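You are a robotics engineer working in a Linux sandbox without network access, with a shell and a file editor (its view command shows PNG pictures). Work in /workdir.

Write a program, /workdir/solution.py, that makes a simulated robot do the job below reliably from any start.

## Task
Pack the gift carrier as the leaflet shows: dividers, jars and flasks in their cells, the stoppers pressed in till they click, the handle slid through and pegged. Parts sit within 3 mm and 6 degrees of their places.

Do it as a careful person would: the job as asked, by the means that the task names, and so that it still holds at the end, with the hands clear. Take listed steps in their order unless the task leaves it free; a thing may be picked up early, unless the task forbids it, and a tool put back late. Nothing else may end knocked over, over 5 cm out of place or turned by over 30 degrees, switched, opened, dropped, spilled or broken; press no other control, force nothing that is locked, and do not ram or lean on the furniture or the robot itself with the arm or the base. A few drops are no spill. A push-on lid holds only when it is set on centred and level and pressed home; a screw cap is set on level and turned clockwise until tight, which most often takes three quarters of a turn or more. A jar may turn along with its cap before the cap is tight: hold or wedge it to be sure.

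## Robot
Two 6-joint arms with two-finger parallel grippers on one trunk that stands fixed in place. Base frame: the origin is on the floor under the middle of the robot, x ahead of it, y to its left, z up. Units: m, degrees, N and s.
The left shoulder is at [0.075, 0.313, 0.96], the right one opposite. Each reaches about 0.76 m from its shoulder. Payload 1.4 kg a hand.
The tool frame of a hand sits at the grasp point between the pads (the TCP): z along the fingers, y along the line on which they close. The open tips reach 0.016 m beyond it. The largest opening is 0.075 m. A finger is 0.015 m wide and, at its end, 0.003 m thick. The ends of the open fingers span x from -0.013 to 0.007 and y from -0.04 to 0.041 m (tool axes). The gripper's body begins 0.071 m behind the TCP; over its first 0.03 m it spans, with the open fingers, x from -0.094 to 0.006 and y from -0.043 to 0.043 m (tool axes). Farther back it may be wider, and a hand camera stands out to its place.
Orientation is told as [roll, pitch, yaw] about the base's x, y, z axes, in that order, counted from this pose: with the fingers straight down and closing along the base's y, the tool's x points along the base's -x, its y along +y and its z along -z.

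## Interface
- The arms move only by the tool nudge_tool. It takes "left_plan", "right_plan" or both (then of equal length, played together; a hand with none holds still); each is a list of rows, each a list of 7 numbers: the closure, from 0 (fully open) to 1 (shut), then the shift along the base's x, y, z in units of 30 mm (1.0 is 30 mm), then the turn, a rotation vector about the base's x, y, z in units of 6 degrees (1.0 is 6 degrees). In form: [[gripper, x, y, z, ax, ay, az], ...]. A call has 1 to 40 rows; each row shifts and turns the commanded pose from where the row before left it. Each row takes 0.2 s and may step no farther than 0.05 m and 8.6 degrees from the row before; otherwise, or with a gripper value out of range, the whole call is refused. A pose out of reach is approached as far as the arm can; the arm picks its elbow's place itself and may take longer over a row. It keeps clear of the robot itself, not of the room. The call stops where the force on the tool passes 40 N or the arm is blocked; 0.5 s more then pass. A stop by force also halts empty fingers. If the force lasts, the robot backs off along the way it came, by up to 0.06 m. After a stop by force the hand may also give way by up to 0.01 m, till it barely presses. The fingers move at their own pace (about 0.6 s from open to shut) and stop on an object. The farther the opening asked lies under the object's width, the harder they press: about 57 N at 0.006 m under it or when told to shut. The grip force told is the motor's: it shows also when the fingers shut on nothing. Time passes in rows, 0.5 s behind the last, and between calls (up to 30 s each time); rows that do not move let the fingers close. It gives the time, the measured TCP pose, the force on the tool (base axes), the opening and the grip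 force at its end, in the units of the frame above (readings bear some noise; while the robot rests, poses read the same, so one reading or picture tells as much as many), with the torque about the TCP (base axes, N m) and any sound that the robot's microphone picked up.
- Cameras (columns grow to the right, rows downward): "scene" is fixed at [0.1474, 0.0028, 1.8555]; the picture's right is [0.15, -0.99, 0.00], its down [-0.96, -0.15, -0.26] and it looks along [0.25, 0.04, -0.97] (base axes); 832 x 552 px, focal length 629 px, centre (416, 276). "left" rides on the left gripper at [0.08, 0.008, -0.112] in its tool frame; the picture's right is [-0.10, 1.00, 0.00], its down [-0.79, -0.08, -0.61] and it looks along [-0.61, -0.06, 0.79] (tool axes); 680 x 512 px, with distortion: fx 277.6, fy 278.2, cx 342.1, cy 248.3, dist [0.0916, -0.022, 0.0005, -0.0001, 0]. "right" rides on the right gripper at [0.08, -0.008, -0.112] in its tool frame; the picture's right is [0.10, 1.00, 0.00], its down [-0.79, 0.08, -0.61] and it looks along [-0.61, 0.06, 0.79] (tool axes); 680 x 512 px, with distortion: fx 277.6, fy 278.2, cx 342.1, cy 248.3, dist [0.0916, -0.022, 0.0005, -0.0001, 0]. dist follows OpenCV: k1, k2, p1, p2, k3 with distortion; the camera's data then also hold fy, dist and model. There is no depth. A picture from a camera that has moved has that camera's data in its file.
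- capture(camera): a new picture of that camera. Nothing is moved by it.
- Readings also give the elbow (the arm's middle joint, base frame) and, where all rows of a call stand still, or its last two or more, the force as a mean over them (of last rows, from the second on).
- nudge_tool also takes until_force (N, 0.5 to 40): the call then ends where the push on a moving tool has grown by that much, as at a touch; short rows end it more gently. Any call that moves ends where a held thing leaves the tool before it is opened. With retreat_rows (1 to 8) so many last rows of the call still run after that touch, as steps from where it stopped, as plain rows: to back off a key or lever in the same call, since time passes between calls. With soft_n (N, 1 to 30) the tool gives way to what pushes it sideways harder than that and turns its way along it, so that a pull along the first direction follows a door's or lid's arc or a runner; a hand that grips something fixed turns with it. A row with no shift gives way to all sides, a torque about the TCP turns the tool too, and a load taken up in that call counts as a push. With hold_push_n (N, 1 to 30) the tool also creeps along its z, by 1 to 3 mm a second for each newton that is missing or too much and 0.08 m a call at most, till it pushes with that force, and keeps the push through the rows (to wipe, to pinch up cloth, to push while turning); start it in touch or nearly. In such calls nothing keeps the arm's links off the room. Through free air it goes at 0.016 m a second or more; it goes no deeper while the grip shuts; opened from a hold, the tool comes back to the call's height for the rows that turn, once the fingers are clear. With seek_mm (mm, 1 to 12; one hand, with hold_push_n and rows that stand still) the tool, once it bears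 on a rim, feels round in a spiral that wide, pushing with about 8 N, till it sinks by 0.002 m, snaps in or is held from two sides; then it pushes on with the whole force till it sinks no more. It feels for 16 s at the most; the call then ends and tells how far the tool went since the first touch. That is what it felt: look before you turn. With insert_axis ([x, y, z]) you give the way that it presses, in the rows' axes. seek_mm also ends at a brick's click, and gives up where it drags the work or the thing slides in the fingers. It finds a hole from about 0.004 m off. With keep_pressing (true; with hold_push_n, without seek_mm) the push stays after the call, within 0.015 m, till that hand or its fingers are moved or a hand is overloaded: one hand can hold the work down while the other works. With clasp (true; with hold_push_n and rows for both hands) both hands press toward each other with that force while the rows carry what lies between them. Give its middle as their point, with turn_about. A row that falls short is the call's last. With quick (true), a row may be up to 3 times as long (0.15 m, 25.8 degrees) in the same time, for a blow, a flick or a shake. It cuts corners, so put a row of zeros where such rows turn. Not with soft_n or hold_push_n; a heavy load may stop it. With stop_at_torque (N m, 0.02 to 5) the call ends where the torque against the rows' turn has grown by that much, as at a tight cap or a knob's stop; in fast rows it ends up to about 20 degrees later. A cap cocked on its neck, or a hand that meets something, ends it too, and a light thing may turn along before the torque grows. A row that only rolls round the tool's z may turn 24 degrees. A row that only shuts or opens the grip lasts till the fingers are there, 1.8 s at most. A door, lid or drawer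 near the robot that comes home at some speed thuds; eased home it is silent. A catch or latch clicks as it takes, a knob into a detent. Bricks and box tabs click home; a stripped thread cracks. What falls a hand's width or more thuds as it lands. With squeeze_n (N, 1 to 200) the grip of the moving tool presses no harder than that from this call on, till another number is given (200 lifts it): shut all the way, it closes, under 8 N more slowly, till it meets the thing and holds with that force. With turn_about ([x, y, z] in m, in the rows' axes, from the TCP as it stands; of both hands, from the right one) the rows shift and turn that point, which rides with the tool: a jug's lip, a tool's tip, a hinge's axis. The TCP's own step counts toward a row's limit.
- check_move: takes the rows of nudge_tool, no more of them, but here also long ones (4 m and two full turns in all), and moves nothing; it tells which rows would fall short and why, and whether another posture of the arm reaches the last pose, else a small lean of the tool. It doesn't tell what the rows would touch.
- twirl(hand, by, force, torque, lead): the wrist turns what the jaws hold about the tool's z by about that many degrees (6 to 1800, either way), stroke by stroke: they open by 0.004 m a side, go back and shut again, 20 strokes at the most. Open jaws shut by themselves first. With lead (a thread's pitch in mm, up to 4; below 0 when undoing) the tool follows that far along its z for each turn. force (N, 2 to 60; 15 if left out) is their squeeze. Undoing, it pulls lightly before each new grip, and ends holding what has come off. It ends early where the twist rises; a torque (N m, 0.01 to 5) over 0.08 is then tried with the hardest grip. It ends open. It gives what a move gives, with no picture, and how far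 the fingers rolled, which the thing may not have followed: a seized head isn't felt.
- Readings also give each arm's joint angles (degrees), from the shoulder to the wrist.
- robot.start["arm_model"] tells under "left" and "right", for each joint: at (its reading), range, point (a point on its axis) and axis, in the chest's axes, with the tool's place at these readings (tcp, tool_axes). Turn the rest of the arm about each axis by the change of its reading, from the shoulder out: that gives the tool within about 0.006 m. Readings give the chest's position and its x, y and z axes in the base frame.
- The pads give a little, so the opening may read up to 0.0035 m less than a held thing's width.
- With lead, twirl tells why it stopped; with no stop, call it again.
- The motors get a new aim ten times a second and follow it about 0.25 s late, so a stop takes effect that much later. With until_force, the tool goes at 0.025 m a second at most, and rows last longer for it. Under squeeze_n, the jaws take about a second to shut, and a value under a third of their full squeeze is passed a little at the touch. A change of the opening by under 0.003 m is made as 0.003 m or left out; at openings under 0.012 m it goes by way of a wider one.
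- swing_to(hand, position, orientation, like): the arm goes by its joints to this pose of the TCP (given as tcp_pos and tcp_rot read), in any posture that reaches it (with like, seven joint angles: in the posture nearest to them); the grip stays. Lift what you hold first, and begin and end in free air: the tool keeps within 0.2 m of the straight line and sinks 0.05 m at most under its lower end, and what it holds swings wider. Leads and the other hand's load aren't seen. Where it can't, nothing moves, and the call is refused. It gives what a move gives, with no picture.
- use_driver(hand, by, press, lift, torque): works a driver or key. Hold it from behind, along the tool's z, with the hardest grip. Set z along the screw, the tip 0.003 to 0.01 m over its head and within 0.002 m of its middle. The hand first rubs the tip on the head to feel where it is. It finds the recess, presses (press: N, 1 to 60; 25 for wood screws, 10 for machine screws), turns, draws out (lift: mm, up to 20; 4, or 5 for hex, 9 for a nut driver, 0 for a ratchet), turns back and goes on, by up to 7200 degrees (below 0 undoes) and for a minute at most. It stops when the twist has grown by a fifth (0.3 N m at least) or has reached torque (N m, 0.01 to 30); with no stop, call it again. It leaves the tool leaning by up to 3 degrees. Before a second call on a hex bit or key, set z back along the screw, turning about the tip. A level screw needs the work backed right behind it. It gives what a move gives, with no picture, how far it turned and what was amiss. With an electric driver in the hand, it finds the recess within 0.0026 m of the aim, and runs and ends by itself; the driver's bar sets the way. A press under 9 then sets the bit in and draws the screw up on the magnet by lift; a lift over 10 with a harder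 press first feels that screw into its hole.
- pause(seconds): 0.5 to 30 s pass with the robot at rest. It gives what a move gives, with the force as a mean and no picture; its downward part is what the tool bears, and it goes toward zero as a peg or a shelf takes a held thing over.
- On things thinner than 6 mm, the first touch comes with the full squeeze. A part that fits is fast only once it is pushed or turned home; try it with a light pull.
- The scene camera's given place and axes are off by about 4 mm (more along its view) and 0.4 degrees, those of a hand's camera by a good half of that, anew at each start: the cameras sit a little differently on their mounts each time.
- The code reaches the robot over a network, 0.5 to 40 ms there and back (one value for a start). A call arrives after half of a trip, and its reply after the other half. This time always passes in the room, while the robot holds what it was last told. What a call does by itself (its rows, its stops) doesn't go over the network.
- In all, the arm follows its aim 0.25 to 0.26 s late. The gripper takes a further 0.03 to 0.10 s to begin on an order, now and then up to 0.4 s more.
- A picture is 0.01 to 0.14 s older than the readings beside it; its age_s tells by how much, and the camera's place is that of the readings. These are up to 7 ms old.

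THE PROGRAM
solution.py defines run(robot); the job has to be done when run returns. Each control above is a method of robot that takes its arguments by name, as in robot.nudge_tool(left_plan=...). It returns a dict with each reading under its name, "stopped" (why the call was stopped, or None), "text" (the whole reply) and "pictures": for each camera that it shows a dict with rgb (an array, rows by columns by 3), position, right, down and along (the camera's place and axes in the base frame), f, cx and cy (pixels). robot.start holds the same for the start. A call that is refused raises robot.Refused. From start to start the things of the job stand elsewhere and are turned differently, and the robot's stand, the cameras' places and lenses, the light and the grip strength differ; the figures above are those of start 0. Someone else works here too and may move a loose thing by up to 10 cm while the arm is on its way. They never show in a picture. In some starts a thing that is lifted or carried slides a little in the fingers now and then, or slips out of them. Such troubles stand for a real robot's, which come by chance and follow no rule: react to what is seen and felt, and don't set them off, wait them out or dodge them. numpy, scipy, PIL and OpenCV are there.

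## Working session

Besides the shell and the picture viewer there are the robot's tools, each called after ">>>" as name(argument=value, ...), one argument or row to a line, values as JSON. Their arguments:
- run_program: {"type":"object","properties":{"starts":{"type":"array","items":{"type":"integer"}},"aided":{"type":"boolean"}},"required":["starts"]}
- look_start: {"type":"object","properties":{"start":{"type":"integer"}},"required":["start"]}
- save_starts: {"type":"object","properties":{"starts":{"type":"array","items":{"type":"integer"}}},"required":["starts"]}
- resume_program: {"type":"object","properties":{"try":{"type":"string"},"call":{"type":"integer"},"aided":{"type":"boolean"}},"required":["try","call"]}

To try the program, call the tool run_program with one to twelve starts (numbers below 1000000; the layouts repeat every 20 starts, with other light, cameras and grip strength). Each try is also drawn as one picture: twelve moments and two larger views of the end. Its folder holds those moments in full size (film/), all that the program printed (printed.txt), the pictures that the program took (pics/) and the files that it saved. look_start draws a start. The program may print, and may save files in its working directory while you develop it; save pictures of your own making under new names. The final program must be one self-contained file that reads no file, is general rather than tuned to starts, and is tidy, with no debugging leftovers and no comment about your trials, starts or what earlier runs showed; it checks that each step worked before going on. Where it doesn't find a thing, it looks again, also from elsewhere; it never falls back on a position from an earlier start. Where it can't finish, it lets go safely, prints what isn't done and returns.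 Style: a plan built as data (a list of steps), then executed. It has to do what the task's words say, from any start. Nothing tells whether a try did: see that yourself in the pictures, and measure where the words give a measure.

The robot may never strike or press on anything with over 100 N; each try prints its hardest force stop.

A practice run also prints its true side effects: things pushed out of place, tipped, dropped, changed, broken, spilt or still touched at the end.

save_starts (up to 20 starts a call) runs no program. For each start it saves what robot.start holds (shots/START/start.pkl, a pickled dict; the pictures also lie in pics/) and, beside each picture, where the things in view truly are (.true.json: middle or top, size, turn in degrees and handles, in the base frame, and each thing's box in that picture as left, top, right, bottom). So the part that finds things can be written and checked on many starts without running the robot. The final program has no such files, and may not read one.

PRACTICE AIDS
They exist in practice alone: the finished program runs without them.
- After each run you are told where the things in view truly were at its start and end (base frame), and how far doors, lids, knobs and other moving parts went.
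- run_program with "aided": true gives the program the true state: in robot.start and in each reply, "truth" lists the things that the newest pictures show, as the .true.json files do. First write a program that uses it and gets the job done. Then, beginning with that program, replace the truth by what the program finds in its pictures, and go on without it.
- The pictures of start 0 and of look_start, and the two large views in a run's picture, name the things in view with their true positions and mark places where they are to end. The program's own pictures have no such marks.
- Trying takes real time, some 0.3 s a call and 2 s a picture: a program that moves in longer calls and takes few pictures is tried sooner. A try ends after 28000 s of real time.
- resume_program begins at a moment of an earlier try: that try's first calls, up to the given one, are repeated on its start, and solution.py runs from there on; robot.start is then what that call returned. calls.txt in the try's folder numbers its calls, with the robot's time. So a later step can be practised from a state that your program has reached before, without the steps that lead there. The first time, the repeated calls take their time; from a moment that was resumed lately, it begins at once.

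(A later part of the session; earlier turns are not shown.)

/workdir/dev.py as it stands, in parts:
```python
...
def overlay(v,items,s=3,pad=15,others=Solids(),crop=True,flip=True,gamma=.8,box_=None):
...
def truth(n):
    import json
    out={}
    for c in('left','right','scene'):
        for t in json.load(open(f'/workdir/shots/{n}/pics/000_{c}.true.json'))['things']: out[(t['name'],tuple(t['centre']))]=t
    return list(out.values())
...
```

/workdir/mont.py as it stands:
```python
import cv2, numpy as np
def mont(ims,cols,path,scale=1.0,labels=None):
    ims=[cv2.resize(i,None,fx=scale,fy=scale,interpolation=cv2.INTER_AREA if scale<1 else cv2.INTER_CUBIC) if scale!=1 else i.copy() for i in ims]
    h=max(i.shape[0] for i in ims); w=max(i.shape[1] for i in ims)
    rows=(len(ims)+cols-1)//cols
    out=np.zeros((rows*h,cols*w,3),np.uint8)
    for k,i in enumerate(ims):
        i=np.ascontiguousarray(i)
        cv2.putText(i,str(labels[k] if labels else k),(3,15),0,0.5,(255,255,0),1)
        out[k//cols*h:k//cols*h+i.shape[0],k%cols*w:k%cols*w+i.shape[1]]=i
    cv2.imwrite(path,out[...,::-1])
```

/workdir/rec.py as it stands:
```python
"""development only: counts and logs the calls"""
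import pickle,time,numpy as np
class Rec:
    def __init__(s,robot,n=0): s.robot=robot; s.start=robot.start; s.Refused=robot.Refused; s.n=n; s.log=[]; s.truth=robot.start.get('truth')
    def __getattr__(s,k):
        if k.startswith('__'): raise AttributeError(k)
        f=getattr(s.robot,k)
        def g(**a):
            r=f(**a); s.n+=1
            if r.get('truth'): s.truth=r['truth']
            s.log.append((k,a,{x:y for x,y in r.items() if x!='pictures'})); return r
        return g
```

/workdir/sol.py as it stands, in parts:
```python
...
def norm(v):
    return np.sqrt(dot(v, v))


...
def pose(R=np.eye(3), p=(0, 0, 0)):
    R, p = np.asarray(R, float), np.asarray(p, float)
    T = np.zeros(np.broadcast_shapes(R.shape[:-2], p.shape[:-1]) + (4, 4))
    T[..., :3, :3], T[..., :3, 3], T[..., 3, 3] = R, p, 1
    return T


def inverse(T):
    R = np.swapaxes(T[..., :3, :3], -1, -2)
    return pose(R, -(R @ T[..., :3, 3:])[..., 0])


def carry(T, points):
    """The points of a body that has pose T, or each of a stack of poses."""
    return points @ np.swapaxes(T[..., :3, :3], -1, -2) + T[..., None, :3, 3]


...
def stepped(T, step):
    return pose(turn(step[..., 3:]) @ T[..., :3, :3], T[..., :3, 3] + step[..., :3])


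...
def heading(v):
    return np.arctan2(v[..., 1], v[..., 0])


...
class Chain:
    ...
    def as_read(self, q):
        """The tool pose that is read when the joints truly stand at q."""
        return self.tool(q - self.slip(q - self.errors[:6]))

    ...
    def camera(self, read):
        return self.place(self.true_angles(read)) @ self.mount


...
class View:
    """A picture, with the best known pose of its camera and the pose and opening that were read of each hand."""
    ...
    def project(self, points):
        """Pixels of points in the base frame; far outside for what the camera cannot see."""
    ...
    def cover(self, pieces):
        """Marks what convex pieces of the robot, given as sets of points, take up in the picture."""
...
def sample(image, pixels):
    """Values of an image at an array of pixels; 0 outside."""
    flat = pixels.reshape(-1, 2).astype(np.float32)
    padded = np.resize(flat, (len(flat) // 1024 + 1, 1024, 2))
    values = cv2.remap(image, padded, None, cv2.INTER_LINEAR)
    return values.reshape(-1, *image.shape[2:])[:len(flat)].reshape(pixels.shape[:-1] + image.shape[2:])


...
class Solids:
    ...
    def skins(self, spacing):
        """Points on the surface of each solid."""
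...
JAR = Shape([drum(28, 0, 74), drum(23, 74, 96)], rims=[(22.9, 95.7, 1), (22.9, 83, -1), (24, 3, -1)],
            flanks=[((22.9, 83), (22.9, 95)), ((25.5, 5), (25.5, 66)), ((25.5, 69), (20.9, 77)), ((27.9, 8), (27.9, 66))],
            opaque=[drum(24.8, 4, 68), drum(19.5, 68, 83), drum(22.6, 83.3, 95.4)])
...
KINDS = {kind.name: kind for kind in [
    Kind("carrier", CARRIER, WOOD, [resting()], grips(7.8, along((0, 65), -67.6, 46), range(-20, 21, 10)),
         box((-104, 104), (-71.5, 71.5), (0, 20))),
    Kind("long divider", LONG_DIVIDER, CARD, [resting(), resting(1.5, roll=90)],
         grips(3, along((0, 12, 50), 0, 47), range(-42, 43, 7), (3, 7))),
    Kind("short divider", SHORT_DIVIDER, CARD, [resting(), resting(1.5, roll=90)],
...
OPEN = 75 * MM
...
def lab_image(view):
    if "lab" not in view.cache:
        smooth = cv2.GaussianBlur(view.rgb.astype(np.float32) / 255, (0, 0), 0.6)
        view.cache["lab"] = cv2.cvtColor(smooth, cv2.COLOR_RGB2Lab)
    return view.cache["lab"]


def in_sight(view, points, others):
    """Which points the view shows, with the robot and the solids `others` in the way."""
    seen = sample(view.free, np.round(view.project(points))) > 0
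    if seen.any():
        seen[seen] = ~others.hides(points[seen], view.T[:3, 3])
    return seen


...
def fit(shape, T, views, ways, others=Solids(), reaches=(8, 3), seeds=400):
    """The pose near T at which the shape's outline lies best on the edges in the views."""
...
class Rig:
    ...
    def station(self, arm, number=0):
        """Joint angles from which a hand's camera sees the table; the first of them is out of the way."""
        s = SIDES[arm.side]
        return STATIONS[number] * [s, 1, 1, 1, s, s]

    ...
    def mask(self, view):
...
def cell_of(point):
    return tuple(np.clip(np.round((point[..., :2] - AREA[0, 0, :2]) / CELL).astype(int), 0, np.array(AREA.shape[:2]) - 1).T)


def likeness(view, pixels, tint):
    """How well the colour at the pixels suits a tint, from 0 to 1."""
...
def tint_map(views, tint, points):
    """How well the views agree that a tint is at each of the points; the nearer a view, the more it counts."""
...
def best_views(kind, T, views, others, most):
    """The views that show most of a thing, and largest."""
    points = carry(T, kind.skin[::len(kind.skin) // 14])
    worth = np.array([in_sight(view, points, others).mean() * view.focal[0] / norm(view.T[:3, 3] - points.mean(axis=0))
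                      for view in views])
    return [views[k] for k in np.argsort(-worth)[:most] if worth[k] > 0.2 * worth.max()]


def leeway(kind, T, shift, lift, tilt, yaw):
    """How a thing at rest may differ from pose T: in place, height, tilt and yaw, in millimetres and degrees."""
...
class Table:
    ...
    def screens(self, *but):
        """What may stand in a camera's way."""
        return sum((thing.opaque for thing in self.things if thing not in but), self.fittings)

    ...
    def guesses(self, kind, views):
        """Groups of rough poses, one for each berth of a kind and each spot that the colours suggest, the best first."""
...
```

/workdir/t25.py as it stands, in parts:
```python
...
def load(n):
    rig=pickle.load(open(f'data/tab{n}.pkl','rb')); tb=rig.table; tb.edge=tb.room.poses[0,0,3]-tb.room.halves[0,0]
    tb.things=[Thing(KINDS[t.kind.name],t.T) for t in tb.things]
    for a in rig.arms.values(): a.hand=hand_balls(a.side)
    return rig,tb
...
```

```bash
cd /workdir && head -50 runs/022_start4/dev.txt | cut -c1-120 | grep -v "fit " ; grep -c . runs/022_start4/dev.txt; grep "fit apricot" runs/022_start4/dev.txt | head -3; python - <<'E'
from dev import *
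for t in truth(4):
    if 'jar' in t['name'] or 'gift' in t['name']: print(t['name'],t['centre'],t.get('tilt'),t.get('yaw'))
E
ls data; sed -n 1,200p src/f_fit.py; cat src/c_view.py
```

```text
   0 STEP -2 finding the parts
  50 NOT done -2 t 98 real 164 
  50 STEP -2 finding the parts
  99 NOT done -2 t 222 real 262 
  99 STEP -2 finding the parts
 148 done -2 t 329 real 356 
 148 STEP -1 drawing the carrier ne
 148  pick carrier left at 443.7 52.0 845.4 up 1.00 grip -64.5 -67.6 46.0 lean -0 tilt 0 cost 0.3 play 7.5
 156    creep l  2.9/3 0.5/2 1.1/-0 0.8/-0 1.2/-1 1.0/-0 lead 0.9 0.2 -1.9 F -0.6 0.6 2.7
 157    opening 7.8 56.9
 162 done -1 t 362 real 379 
 162 STEP 0 the long divider at 0 
 162  pick long divider right at 551.2 -267.3 798.2 up 1.00 grip -48.7 0.0 53.9 lean 7 tilt 7 cost 0.5 play 7.5
 171    creep r  4.1/-3 1.0/1 1.2/2 1.6/3 0.3/2 0.4/0 lead -0.1 1.7 -2.1 F -0.3 0.1 2.9
 172    opening 2.0 57.1
300
gift carrier [0.443, 0.048, 0.846] 0 -118.0
small ajvar jar [0.436, 0.238, 0.818] 0 12.0
small plum butter jar [0.416, 0.446, 0.818] 0 -58.0
small apricot jar [0.412, 0.329, 0.818] 0 -89.0
cal0.pkl
cal1.pkl
cal10.pkl
cal11.pkl
cal12.pkl
cal13.pkl
cal14.pkl
cal15.pkl
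cal16.pkl
cal17.pkl
cal18.pkl
cal19.pkl
cal2.pkl
cal3.pkl
cal4.pkl
cal5.pkl
cal6.pkl
cal7.pkl
cal8.pkl
cal9.pkl
cand0.pkl
cand10.pkl
col.pkl
lev0.pkl
lev1.pkl
lev10.pkl
lev11.pkl
lev12.pkl
lev13.pkl
lev14.pkl
lev15.pkl
lev16.pkl
lev17.pkl
lev18.pkl
lev19.pkl
lev2.pkl
lev3.pkl
lev4.pkl
lev5.pkl
lev6.pkl
lev7.pkl
lev8.pkl
lev9.pkl
route16.pkl
routet3.pkl
routet8.pkl
tab0.pkl
tab1.pkl
tab10.pkl
tab11.pkl
tab12.pkl
tab13.pkl
tab14.pkl
tab15.pkl
tab16.pkl
tab17.pkl
tab18.pkl
tab19.pkl
tab2.pkl
tab3.pkl
tab4.pkl
tab5.pkl
tab6.pkl
tab7.pkl
tab8.pkl
tab9.pkl
# ---------------------------------------------------------------- matching outlines

def lab_image(view):
    if "lab" not in view.cache:
        smooth = cv2.GaussianBlur(view.rgb.astype(np.float32) / 255, (0, 0), 0.6)
        view.cache["lab"] = cv2.cvtColor(smooth, cv2.COLOR_RGB2Lab)
    return view.cache["lab"]


def in_sight(view, points, others):
    """Which points the view shows, with the robot and the solids `others` in the way."""
    seen = sample(view.free, np.round(view.project(points))) > 0
    if seen.any():
        seen[seen] = ~others.hides(points[seen], view.T[:3, 3])
    return seen


def edge_peaks(view, pixels, normals, reach):
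    """The five strongest edges across each outline point: their offsets in pixels and strengths from 0 to 1."""
    offsets = np.arange(-reach - 1.5, reach + 1.6, 0.5)
    line = pixels[:, None] + normals[:, None] * offsets[:, None]
    aside = (normals[:, ::-1] * [-1.3, 1.3])[:, None]
    profile = sum(sample(lab_image(view), line + k * aside) for k in (-1, 0, 1)) / 3
    slope = norm(profile[:, 2:] - profile[:, :-2])
    before, middle, after = slope[:, :-2], slope[:, 1:-1], slope[:, 2:]
    peak = (middle > before) & (middle >= after) & (sample(view.free, np.round(line[:, 2:-2])) > 0)
    where = offsets[2:-2] + 0.25 * (before - after) / np.minimum(before - 2 * middle + after, -1e-6) * peak
    strength = peak * middle ** 2 / (middle ** 2 + 2.5 ** 2)
    best = np.argsort(-strength, axis=1)[:, :5]
    return np.take_along_axis(where, best, 1).T, np.take_along_axis(strength, best, 1).T


def outline_terms(shape, T, view, others, reach):
    """How each seen outline point moves across its edge with the pose, and the edges found near it."""
    points, tangents, seen = shape.outline(carry(inverse(T), view.T[None, :3, 3])[0])
    points, tangents = carry(T, points[seen]), tangents[seen] @ T[:3, :3].T
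    seen = in_sight(view, points, others + shape.opaque.at(T))
    seen &= np.abs(dot(unit(points - view.T[:3, 3]), tangents)) < 0.97
    points, tangents = points[seen], tangents[seen]
    if not len(points):
        return np.zeros((6, 0)), np.zeros((5, 0)), np.zeros((5, 0))
    pixels = view.project(points)
    normals = unit(view.project(points + 1e-4 * tangents) - pixels)[:, ::-1] * [-1, 1]
    by_shift = np.stack([dot((view.project(points + 1e-5 * axis) - pixels), normals) for axis in np.eye(3)], 1) / 1e-5
    motion = np.c_[by_shift, np.cross(points - T[:3, 3], by_shift)]
    return motion.T, *edge_peaks(view, pixels, normals, reach)


class Match:
    """A pose, the share of its outline that lies on edges, the count of outline points and the pose's covariance."""

    def __init__(self, T, score=0.0, count=0, covariance=np.eye(6)):
        self.T, self.score, self.count, self.covariance = T, score, count, covariance


def freedom(shift, spin, R=np.eye(3)):
    """The ways in which a pose may be off: spreads in millimetres and degrees along and about the axes of R."""
    spreads = np.r_[np.broadcast_to(shift, 3) * MM, np.broadcast_to(spin, 3) * DEG]
    return (np.kron(np.eye(2), R) * spreads)[:, spreads > 0]


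def fit(shape, T, views, ways, others=Solids(), reaches=(8, 3), seeds=400):
    """The pose near T at which the shape's outline lies best on the edges in the views."""
    start, total = T, np.zeros(ways.shape[1])
    draw = np.random.default_rng(0)
    for round_, reach in enumerate(reaches):
        terms = [outline_terms(shape, T, view, others, reach) for view in views]
        count = sum(motion.shape[1] for motion, _, _ in terms)
        if count < 8:
            return Match(start)
        motion, where, strength = (np.hstack(part) for part in zip(*terms))
        motion, where, strength = ways.T @ motion, where[:, None], strength[:, None]
        share = min(1, 200 / count)

        def agreement(changes, blur):
            miss = where - changes @ motion
            return miss, strength * np.exp(-0.5 * (miss / blur) ** 2)

        changes = np.zeros((1, len(total)))
        if reach > 3:
            grid = np.arange(-2 * reach, 2 * reach + 1) / 2
            table = (strength * np.exp(-0.5 * ((where - grid[:, None]) / 1.3) ** 2)).max(axis=0)
            table[[0, -1]] = table.mean()
            drawn = draw.normal(size=(seeds, len(total))) * draw.uniform(0.2, 1.3, (seeds, 1)) / (1 + 2 * round_)
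            cells = np.clip(2 * (drawn @ motion + reach) + 0.5, 0, len(grid) - 1).astype(int)
            changes = np.r_[changes, drawn[np.argsort(-table[cells, np.arange(count)].sum(axis=1))[:5]]]
        for blur in (2.0, 1.5, 1.2, 1.0, 1.0) if reach > 3 else (1.2, 1.0, 0.8, 0.8, 0.8):
            miss, weights = agreement(changes, blur)
            pull = np.sum(weights ** 2 * miss, axis=0) / (np.sum(weights ** 2, axis=0) + 1e-12)
            weighted = motion * (share / blur ** 2 * weights.max(axis=0))[:, None]
            H = weighted @ motion.T + np.eye(len(total))
            changes = changes + np.linalg.solve(H, weighted @ pull[..., None] - (total + changes)[..., None])[..., 0]
        scores = agreement(changes, 1.0)[1].max(axis=0).mean(axis=-1)
        best = np.argmax(share * count * scores - 0.5 * dot(total + changes, total + changes))
        total = total + changes[best]
        T = stepped(start, ways @ total)
    return Match(T, scores[best], count, ways @ np.linalg.inv(H[best]) @ ways.T)


# ---------------------------------------------------------------- pictures

class View:
    """A picture, with the best known pose of its camera and the pose and opening that were read of each hand."""

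    def __init__(self, name, picture, hands=None):
        self.name, self.hands = name, hands
        self.rgb = np.ascontiguousarray(picture["rgb"])
        self.focal = np.array([picture["f"], picture.get("fy", picture["f"])])
        self.centre = np.array([picture["cx"], picture["cy"]])
        self.dist = np.array(picture.get("dist", np.zeros(5)), float)
        axes = squared_up(np.stack([picture["right"], picture["down"], picture["along"]], 1))
        self.T = pose(axes, picture["position"])
        self.size = np.array(self.rgb.shape[1::-1])
        self.cache = {}
        self.cover([])

    def project(self, points):
        """Pixels of points in the base frame; far outside for what the camera cannot see."""
        x, y, depth = (points @ axis - self.T[:3, 3] @ axis for axis in self.T[:3, :3].T)
        x, y = x / np.maximum(depth, 1e-6), y / np.maximum(depth, 1e-6)
        r2 = np.minimum(x * x + y * y, 3.0)
        k1, k2, p1, p2, k3 = self.dist
        gain = 1 + r2 * (k1 + r2 * (k2 + r2 * k3))
        u = x * gain + 2 * p1 * x * y + p2 * (r2 + 2 * x * x)
        v = y * gain + 2 * p2 * x * y + p1 * (r2 + 2 * y * y)
        return np.stack([u * self.focal[0] + self.centre[0], v * self.focal[1] + self.centre[1]], -1).clip(-2e4, 2e4)

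    def cover(self, pieces):
        """Marks what convex pieces of the robot, given as sets of points, take up in the picture."""
        self.pieces, covered = pieces, np.zeros(self.rgb.shape[:2], np.uint8)
        covered[[0, -1]] = covered[:, [0, -1]] = 1
        for points in pieces:
            points = points[(points - self.T[:3, 3]) @ self.T[:3, 2] > 0.01]
            if len(points):
                cv2.fillConvexPoly(covered, cv2.convexHull(np.round(self.project(points)).astype(np.int32)), 1)
        self.free = 1 - cv2.dilate(covered, np.ones((7, 7)))

    def normalised(self, pixels):
        K = np.array([[self.focal[0], 0, self.centre[0]], [0, self.focal[1], self.centre[1]], [0, 0, 1]])
        return cv2.undistortPointsIter(np.float64(pixels)[:, None], K, self.dist, None, None, (3, 30, 1e-8))[:, 0]

    def rays(self, normalised):
        return unit(np.c_[normalised, np.ones(len(normalised))] @ self.T[:3, :3].T)


def sample(image, pixels):
    """Values of an image at an array of pixels; 0 outside."""
    flat = pixels.reshape(-1, 2).astype(np.float32)
    padded = np.resize(flat, (len(flat) // 1024 + 1, 1024, 2))
    values = cv2.remap(image, padded, None, cv2.INTER_LINEAR)
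    return values.reshape(-1, *image.shape[2:])[:len(flat)].reshape(pixels.shape[:-1] + image.shape[2:])
```

View /workdir/runs/022_start4/film/11_1313s.png

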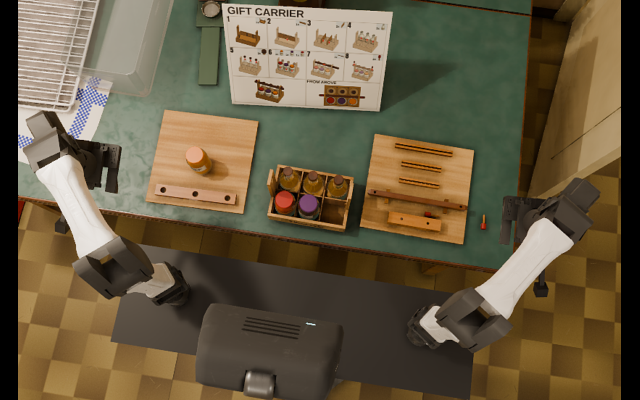

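```bash
cd /workdir && ls runs/022_start4/pics | head -30 | tr '\n' ' '; cat runs/022_start4/pics/$(ls runs/022_start4/pics | sed -n 9p); echo; head -12 runs/022_start4/calls.txt | cut -c1-200; df -h /workdir | tail -1; du -sh runs
```

```text
000_left.json 000_left.png 000_right.json 000_right.png 000_scene.json 000_scene.png 004_left.json 004_left.png 006_left.json 006_left.png 008_left.json 008_left.png 011_left.json 011_left.png 014_left.json 014_left.png 016_left.json 016_left.png 019_left.json 019_left.png 021_left.json 021_left.png 024_left.json 024_left.png 026_left.json 026_left.png 029_left.json 029_left.png 031_left.json 031_left.png {"position": [0.3027, 0.4817, 1.1178], "right": [-0.6574, -0.7533, -0.0186], "down": [-0.7535, 0.6568, 0.0288], "along": [-0.0095, 0.0329, -0.9994], "f": 277.6, "cx": 342.1, "cy": 248.3, "fy": 278.2, "dist": [0.0916, -0.022, 0.0005, -0.0001, 0], "model": "radial", "age_s": 0.024}
1 2.8 s nudge_tool
2 7.9 s nudge_tool
3 7.9 s capture
4 10.4 s nudge_tool
5 10.4 s capture
6 12.7 s nudge_tool
7 12.7 s capture
8 20.3 s nudge_tool
9 20.3 s capture
10 26.5 s nudge_tool
11 26.5 s capture
12 29.9 s nudge_tool
/dev/vda        252G  4.2G   77G   6% /
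2.1G	runs
```

```bash
cd /workdir && cat > reb.py <<'E'
"""rebuilds the views of a run's first tour"""
import harness,pickle,json,glob,os
from dev import *
def rebuild(run):
    ck=min(glob.glob(run+'/ck*.pkl'),key=lambda p:int(os.path.basename(p)[2:-4])); rig=pickle.load(open(ck,'rb'))[0]
    files=[f for f in sorted(glob.glob(run+'/pics/*.png')) if '/000_' not in f]; V=[]
    for f in files:
        name=f.split('_')[-1][:-4]; pic=json.load(open(f[:-4]+'.json')); pic['rgb']=cv2.imread(f)[...,::-1]
        hands={s:(a.chain.as_read(rig.station(a)),OPEN) for s,a in rig.arms.items()}; v=View(name,pic,hands)
        if name=='scene': v.T=rig.overhead
        else:
            a=rig.arms[name]; read=stepped(v.T@inverse(a.chain.given_mount),np.median(a.offsets,axis=0)); k=sum(u.name==name for u in V)+1
            hands[name]=read,(OPEN if k%2==0 else 0.); v.T=a.chain.camera(read)
        rig.mask(v); V.append(v)
        if name=='scene': break
    return rig,V
E
cat > t34.py <<'E'
from reb import *
rig,V=rebuild('runs/022_start4'); tb=rig.table; kind=KINDS['apricot jar']
T=pose(p=[.412,.329,.77])
for poses in itertools.islice(tb.guesses(kind,V),12): print(poses[0][:3,3]*1000, end='; ')
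m=fit(JAR,T,best_views(kind,T,V,tb.screens(),10),leeway(kind,T,3,2,3,3),tb.screens(),(8,5,3,2)); print('\n',m.score,m.T[:3,3]); P=carry(m.T,kind.patch)
ims=[]
for v in best_views(kind,m.T,V,tb.screens(),10):
    px=v.project(P[in_sight(v,P,tb.screens())]); l=likeness(v,px,kind.tint); t=sample(v.cache['tones'],np.round(px)); print(v.name,len(px),np.median(t,0),'%.2f'%l.mean(), np.median(sample(lab_image(v),np.round(px)),0))
    ims.append(overlay(v,[(JAR,m.T)],pad=25,box_=200))
mont(ims,10,'v/a.jpg')
E
OMP_NUM_THREADS=1 python t34.py
```

```text
[627.  18. 760.]; [636. -66. 760.]; [606. 258. 760.]; [630.  -3. 760.]; [636. -45. 760.]; [639. -99. 760.]; [612. 162. 760.]; [624.  69. 760.]; [615. 132. 760.]; [420. 477. 760.]; [288. 255. 760.]; [618. 108. 760.]; 
 0.6133454722058872 [0.41 0.33 0.77]
left 72 [62.    1.11] 0.65 [77.58 24.38 38.79]
left 72 [63.55  1.07] 0.48 [73.86 29.35 52.98]
left 72 [54.76  1.39] 0.00 [82.18 12.3  16.66]
left 72 [61.09  1.06] 0.65 [62.82 37.89 64.21]
left 72 [64.48  1.02] 0.20 [73.72 29.22 54.59]
left 68 [61.04  1.11] 0.79 [72.74 31.92 50.62]
left 72 [64.22  1.04] 0.24 [73.79 29.4  53.3 ]
left 27 [66.79  1.07] 0.09 [74.88 27.   52.69]
scene 72 [53.43  1.3 ] 0.03 [74.28 15.61 25.94]
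right 72 [56.45  1.15] 0.44 [76.07 18.75 28.95]
```

View /workdir/v/a.jpg

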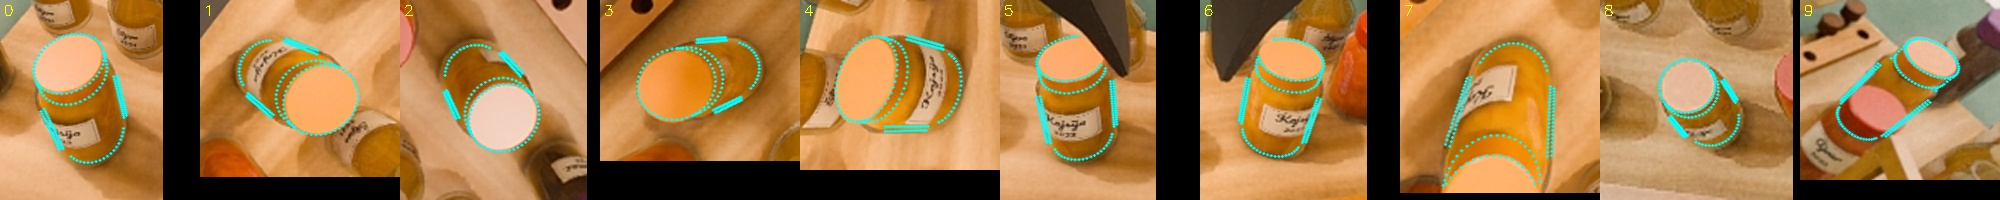

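```bash
cd /workdir && cat src/d_shape.py | sed -n 1,170p; cat > t35.py <<'E'
from reb import *
rig,V=rebuild(sys.argv[1] if len(__import__('sys').argv)>1 and (sys:=__import__('sys')) else 'runs/022_start4'); tb=rig.table; kind=KINDS['apricot jar']
def ring_map(views,radius,points):
    reach=int(radius/CELL)+3; span=np.stack(np.meshgrid(*[np.arange(-reach,reach+1)*CELL]*2,indexing='ij'),-1)
    ring=np.exp(-.5*((norm(span)-radius)/(.6*CELL))**2); total,count=0,0.3
    for v in views:
        px=v.project(points); sight=v.T[:3,3]-points
        w=sample(v.free,np.round(px))*np.maximum(sight[...,2],0)*v.focal[0]/1000/dot(sight,sight)
        lab=sample(lab_image(v),px); g=np.stack(np.gradient(lab,axis=(0,1)),-1); J=np.einsum('...ci,...cj->...ij',g,g); J/=(J[...,0,0]+J[...,1,1]+2.5**2)[...,None,None]
        total=total+w[...,None]*np.stack([J[...,0,0]-J[...,1,1],2*J[...,0,1]],-1); count=count+w
    f=np.float32(total/count[...,None]); a=2*heading(span)
    return cv2.filter2D(f[...,0].copy(),-1,np.float32(ring*np.cos(a)/ring.sum()))+cv2.filter2D(f[...,1].copy(),-1,np.float32(ring*np.sin(a)/ring.sum()))
pts=AREA+(tb.ground+.0895)[...,None]*EZ
t0=time.time(); a=tint_map(V,kind.tint,pts); b=ring_map(V,.0229,AREA+(tb.ground+.0957)[...,None]*EZ); print(time.time()-t0)
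c=tint_map(V,KINDS['flask'].tint,AREA+(tb.ground+.035)[...,None]*EZ)
pk=(b==cv2.dilate(b,np.ones((7,7))))&(b>.1); print(sorted([(round(float(x),2),*(p[:2]*1000).astype(int).tolist()) for x,p in zip(b[pk],AREA[pk])])[::-1][:12])
im=lambda x:np.uint8(np.clip(np.dstack([x]*3)[::-1,::-1]*255,0,255))
mont([im(a*1.5),im(b*1.5),im(c)],3,'v/a.jpg')
E
OMP_NUM_THREADS=1 python t35.py
```

```text
# ---------------------------------------------------------------- shapes

class Solids:
    """Boxes and upright cylinders, each with a pose and half sizes, for questions of room and sight."""

    def __init__(self, poses=(), halves=(), round_=()):
        self.poses = np.reshape(poses, (-1, 4, 4))
        self.halves = np.reshape(halves, (-1, 3))
        self.round = np.array(round_, bool)

    def __add__(self, other):
        return Solids(np.r_[self.poses, other.poses], np.r_[self.halves, other.halves], np.r_[self.round, other.round])

    def at(self, T):
        return Solids(T @ self.poses, self.halves, self.round)

    def gap(self, points, radii=0.0, most=0.03):
        """From each ball to the nearest solid, up to `most`; negative inside."""
        flat = np.ascontiguousarray(points.reshape(-1, 3).T, np.float32)
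        radii = np.broadcast_to(np.float32(radii), points.shape[:-1]).ravel()
        least = np.full(len(radii), most, np.float32)
        low, high = flat - (radii + most), flat + (radii + most)
        extents = (np.abs(self.poses[:, :3, :3]) @ self.halves[..., None])[..., 0]
        starts, ends = np.float32(self.poses[:, :3, 3] - extents), np.float32(self.poses[:, :3, 3] + extents)
        within = (starts < high.max(axis=1, initial=-9)) & (ends > low.min(axis=1, initial=9))
        for k in np.flatnonzero(within.all(axis=1)):
            near = np.flatnonzero((low[2] < ends[k, 2]) & (low[1] < ends[k, 1]) & (high[1] > starts[k, 1])
                                  & (low[0] < ends[k, 0]) & (high[0] > starts[k, 0]))
            T, half = np.float32(self.poses[k]), np.float32(self.halves[k])
            local = T[:3, :3].T @ (flat[:, near] - T[:3, 3:])
            if self.round[k]:
                out = np.array([np.hypot(local[0], local[1]) - half[0], np.abs(local[2]) - half[2]])
            else:
                out = np.abs(local) - half[:, None]
            gap = np.sqrt(np.sum(np.maximum(out, 0) ** 2, axis=0)) + np.minimum(out.max(axis=0), 0)
            least[near] = np.minimum(least[near], gap - radii[near])
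        return least.reshape(points.shape[:-1])

    def skins(self, spacing):
        """Points on the surface of each solid."""
        skins = []
        for T, half, is_round in zip(self.poses, self.halves, self.round):
            x, y, z = (np.linspace(-h, h, int(2 * h / spacing) + 2) for h in half)
            if is_round:
                points = np.array([(*p, h) for p in circle(half[0], int(6.3 * half[0] / spacing) + 8) for h in z])
            else:
                points = np.array(list(itertools.product(x, y, z)))
                points = points[(np.abs(points) == half).any(axis=1)]
            skins.append(carry(T, points))
        return skins

    def hides(self, points, eye, inset=0.6 * MM):
        """Whether a solid stands between the eye and each point."""
        middle = points.mean(axis=0)
        apart = self.poses[:, :3, 3] - middle
        along = np.clip(apart @ (eye - middle) / dot(eye - middle, eye - middle), 0, 1)
        near = norm(apart - along[:, None] * (eye - middle)) < norm(self.halves) + norm(points - middle).max()
        back, is_round = inverse(self.poses[near]), self.round[near]
        start = np.moveaxis(carry(back, points), -1, 0).copy()
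        way = np.moveaxis(carry(back, eye[None]), -1, 0) - start + 1e-12
        half = (self.halves[near] - inset).T[..., None]
        low, high = (-half - start) / way, (half - start) / way
        enter, leave = np.minimum(low, high), np.maximum(low, high)
        (x, y, _), (u, v, _) = start[:, is_round], way[:, is_round]
        a, b = u * u + v * v, u * x + v * y
        root = np.sqrt(np.maximum(b * b - a * (x * x + y * y - half[0, is_round] ** 2), 0))
        enter[:2, is_round], leave[:2, is_round] = (-b - root) / a, (-b + root) / a
        return (np.maximum(enter.max(axis=0), 0) < np.minimum(leave.min(axis=0), 1)).any(axis=0)


def box(x, y, z):
    """A box from its spans in millimetres."""
    spans = np.sort(np.array([x, y, z], float), axis=1) * MM
    return Solids([pose(p=spans.mean(axis=1))], [np.diff(spans)[:, 0] / 2], [False])


def drum(radius, low, high, x=0):
    return Solids([pose(p=[x * MM, 0, (low + high) / 2 * MM])], np.array([radius, radius, (high - low) / 2]) * MM, [True])


def rod(a, b, radius):
    z = unit(b - a)
    x = unit(np.cross(z, np.eye(3)[np.argmin(np.abs(z))]))
    return Solids([pose(np.c_[x, np.cross(z, x), z], (a + b) / 2)], [radius, radius, norm(b - a) / 2], [True])


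def prism(corners, axis, span, hollow=False, sides=True):
    """The edges of a polygon swept along an axis, in millimetres: both ends and the normals of both faces."""
    corners = np.array(corners, float)
    flat = np.insert(corners, axis, 0, axis=1)
    along = np.eye(3)[axis]
    ahead = np.roll(flat, -1, axis=0)
    way = np.sign(np.cross(flat, ahead).sum(axis=0) @ along) * (-1 if hollow else 1)
    out = unit(np.cross(ahead - flat, along)) * way
    low, high = sorted(span)
    edges = [np.stack([flat + along * at, ahead + along * at, out, along * face + 0 * out], 1) for at, face in ((low, -1), (high, 1))]
    if sides:
        edges.append(np.stack([flat + along * low, flat + along * high, out, np.roll(out, 1, axis=0)], 1))
    return np.concatenate(edges)


def block(x, y, z):
    return prism(oblong(x, y), 2, z)


def hole(radius, x, y, height):
    """The edge of a round hole in a level face."""
    return prism(circle(radius, 12, (x, y)), 2, (height, height), hollow=True, sides=False)[12:]


def oblong(a, b):
    return [(a[0], b[0]), (a[1], b[0]), (a[1], b[1]), (a[0], b[1])]


def mirrored(half):
    """A polygon from its half at positive first coordinates."""
    return list(half) + [(-a, b) for a, b in reversed(half)]


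def circle(radius, count, centre=(0, 0)):
    angles = np.arange(count) * 2 * np.pi / count
    return np.c_[np.cos(angles), np.sin(angles)] * radius + centre


class Shape:
    """A rigid thing: its solids, its sharp edges and the flanks of what is round about its z axis.

    `rims` are (radius, height, face) with face 1 for a rim seen from above and -1 from below; `flanks` are
    pairs of (radius, height). All are given in millimetres. Glassware names what is `opaque` in it.
    """

    def __init__(self, solids, edges=(), rims=(), flanks=(), spacing=3.0, opaque=None):
        self.solids = sum(solids, Solids())
        self.opaque = sum(opaque or solids, Solids())
        rows = []
        for a, b, *normals in np.concatenate(edges) if len(edges) else ():
            count = max(1, round(norm(b - a) / spacing))
            rows += [[(a + (b - a) * (k + 0.5) / count) * MM, unit(b - a), *normals] for k in range(count)]
        for radius, height, face in rims:
            for x, y in circle(1, max(10, round(6.3 * radius / spacing))):
                rows.append([np.array([x * radius, y * radius, height]) * MM, (-y, x, 0), (x, y, 0), EZ * face])
        self.marks = np.array(rows, float).reshape(-1, 4, 3)
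        rows = []
        for a, b in np.array(flanks, float).reshape(-1, 2, 2):
            count = max(1, round(norm(b - a) / spacing))
            rows += [[*(a + (b - a) * (k + 0.5) / count) * MM, *unit(b - a)] for k in range(count)]
        self.flanks = np.array(rows).reshape(-1, 4)

    def outline(self, eye):
        """Points and tangents of the edges, and which face an eye, or each of a stack of eyes, in the own frame."""
        eye = eye[..., None, :]
        sight = eye - self.marks[:, 0]
        facing = np.maximum(dot(sight, self.marks[:, 2]), dot(sight, self.marks[:, 3])) > 0
        points, tangents, seen = [self.marks[:, 0] + 0 * eye], [self.marks[:, 1] + 0 * eye], [facing]
        radius, height, outward, upward = self.flanks.T
        cosine = (radius + outward / upward * (eye[..., 2] - height)) / (norm(eye[..., :2]) + 1e-9)
        for way in (-1, 1):
            angle = heading(eye) + way * np.arccos(np.clip(cosine, -1, 1))
            radial = np.stack([np.cos(angle), np.sin(angle), 0 * angle], -1)
            points.append(radial * radius[:, None] + height[:, None] * EZ)
            tangents.append(radial * outward[:, None] + upward[:, None] * EZ)
            seen.append(np.abs(cosine) < 0.95)
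        return np.concatenate(points, -2), np.concatenate(tangents, -2), np.concatenate(seen, -1)


0.7499101161956787
[(0.76, 435, 243), (0.69, 417, 453), (0.66, 414, 333), (0.22, 189, -455), (0.21, 690, 243), (0.21, 684, 231), (0.21, 204, 39), (0.2, 714, -68), (0.2, 705, 33), (0.18, 696, 129), (0.18, 507, 291), (0.18, 207, -152)]
```

View /workdir/v/a.jpg

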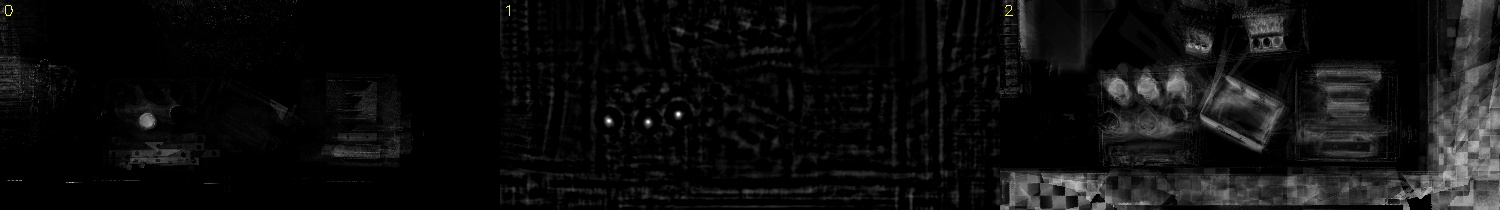

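```bash
cd /workdir && cat > t36.py <<'E'
from reb import *
rig,V=rebuild('runs/022_start4'); tb=rig.table; kind=KINDS['apricot jar']
for t in tb.things: print(t.kind.name,t.middle*1000,t.T[2,2])
print(tb.open[cell_of(np.array([.412,.329]))])
views, pieces = [copy.copy(view) for view in V], tb.screens().skins(1)[len(tb.fittings.poses):]
for view in views: view.cover(view.pieces + pieces)
pts=AREA+(tb.ground+.0895)[...,None]*EZ
im=lambda x:np.uint8(np.clip(np.dstack([x]*3)[::-1,::-1]*255,0,255))
mont([im(tint_map(views,kind.tint,pts)*1.5),im(tb.open*1.),im((tb.ground-.76)*100)],3,'v/a.jpg')
E
OMP_NUM_THREADS=1 python t36.py
```

```text
carrier [444.04  51.88 846.33] 0.9999976796026904
long divider [ 551.77 -267.01  797.62] 0.9999902793052602
short divider [ 501.36 -266.15  797.78] 0.9999942751854678
short divider [ 453.38 -265.37  797.78] 0.9999980898613133
handle [ 401.2  -264.08  786.91] 0.9999962752786377
ajvar jar [436.39 243.04 817.88] 0.9999970795745345
plum butter jar [416.04 451.22 818.17] 0.999996749025829
flask [511.17 424.29 827.39] 0.9999928836934275
flask [515.35 248.08 827.3 ] 0.9999986698017471
flask [513.32 336.21 827.5 ] 0.9999963195579918
peg [ 374.96 -451.48  767.38] -0.0329475689054384
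peg [ 369.22 -309.49  777.83] -0.09900698796355642
stopper [296.72 244.75 784.  ] 0.9997681629394698
stopper [294.24 426.88 784.34] 0.9976184960992036
stopper [302.44 381.07 784.42] 0.9979599162698503
True
```

View /workdir/v/a.jpg

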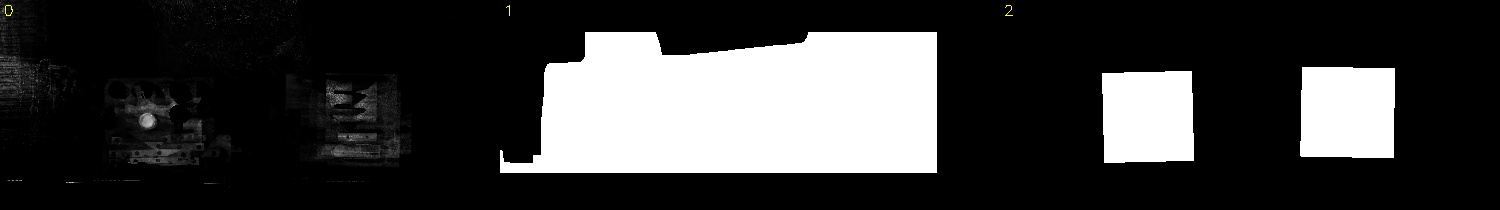

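```bash
cd /workdir && python - <<'E'
import cv2
a=cv2.imread('runs/022_start7/ov_9_555.jpg'); b=cv2.imread('runs/022_start7/ov_9_517.jpg'); print(a.shape,b.shape)
cv2.imwrite('v/a.jpg',cv2.vconcat([b[:520],a[:260]]))
E
```

```text
(780, 1560, 3) (520, 1536, 3)Traceback (most recent call last):
  File "<stdin>", line 3, in <module>
cv2.error: OpenCV(4.12.0) /io/opencv/modules/core/src/matrix_operations.cpp:109: error: (-215:Assertion failed) src[i].dims <= 2 && src[i].cols == src[0].cols && src[i].type() == src[0].type() in function 'vconcat'
```

View /workdir/v/a.jpg

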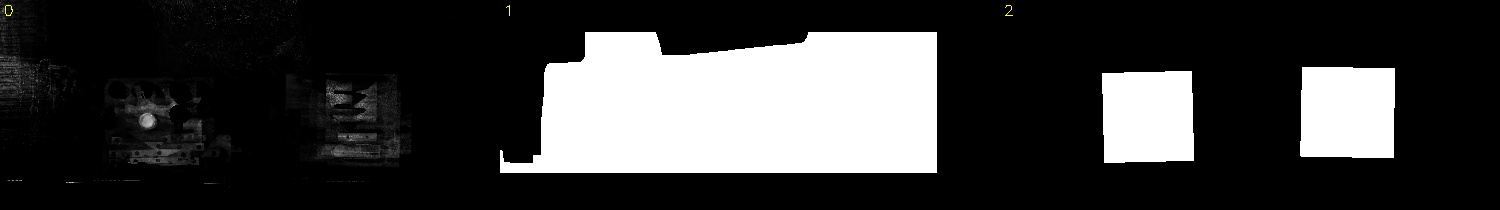

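```bash
cd /workdir && python - <<'E'
import cv2
a=cv2.imread('runs/022_start7/ov_9_555.jpg'); b=cv2.imread('runs/022_start7/ov_9_517.jpg')
cv2.imwrite('v/a.jpg',cv2.vconcat([b[:520],a[:260,:1536]]))
E
awk '$1>=517 && $1<=572' runs/022_start7/dev.txt | grep fit | cut -c1-100
```

```text
 519    fit ajvar jar l 0.80 n170 d 0.5 1.6 -0.0 0.1 0.2 0.0
 531    fit carrier lr 0.64 n698 d 0.5 1.1 -0.1 0.0 -0.0 0.2
 531    fit ajvar jar lr 0.65 n231 d -0.4 0.1 -0.5 0.0 0.2 -0.0
 545    fit carrier lr 0.66 n686 d -0.2 -0.0 0.1 0.0 -0.0 0.0
 545    fit ajvar jar lr 0.71 n169 d 0.1 0.2 0.4 -0.1 -0.1 0.0
 554    fit carrier lr 0.64 n752 d 0.3 -0.2 -0.0 0.0 -0.0 -0.1
 554    fit ajvar jar lr 0.75 n213 d 2.7 0.8 -0.1 0.1 -0.0 -0.0
 557    fit ajvar jar l 0.75 n86 d 0.2 0.8 0.9 -0.0 0.0 0.0
 569    fit carrier lr 0.62 n674 d -0.4 0.4 0.0 0.0 -0.0 0.1
 569    fit ajvar jar lr 0.60 n161 d -1.1 -3.8 -0.1 -1.3 1.2 -0.0
```

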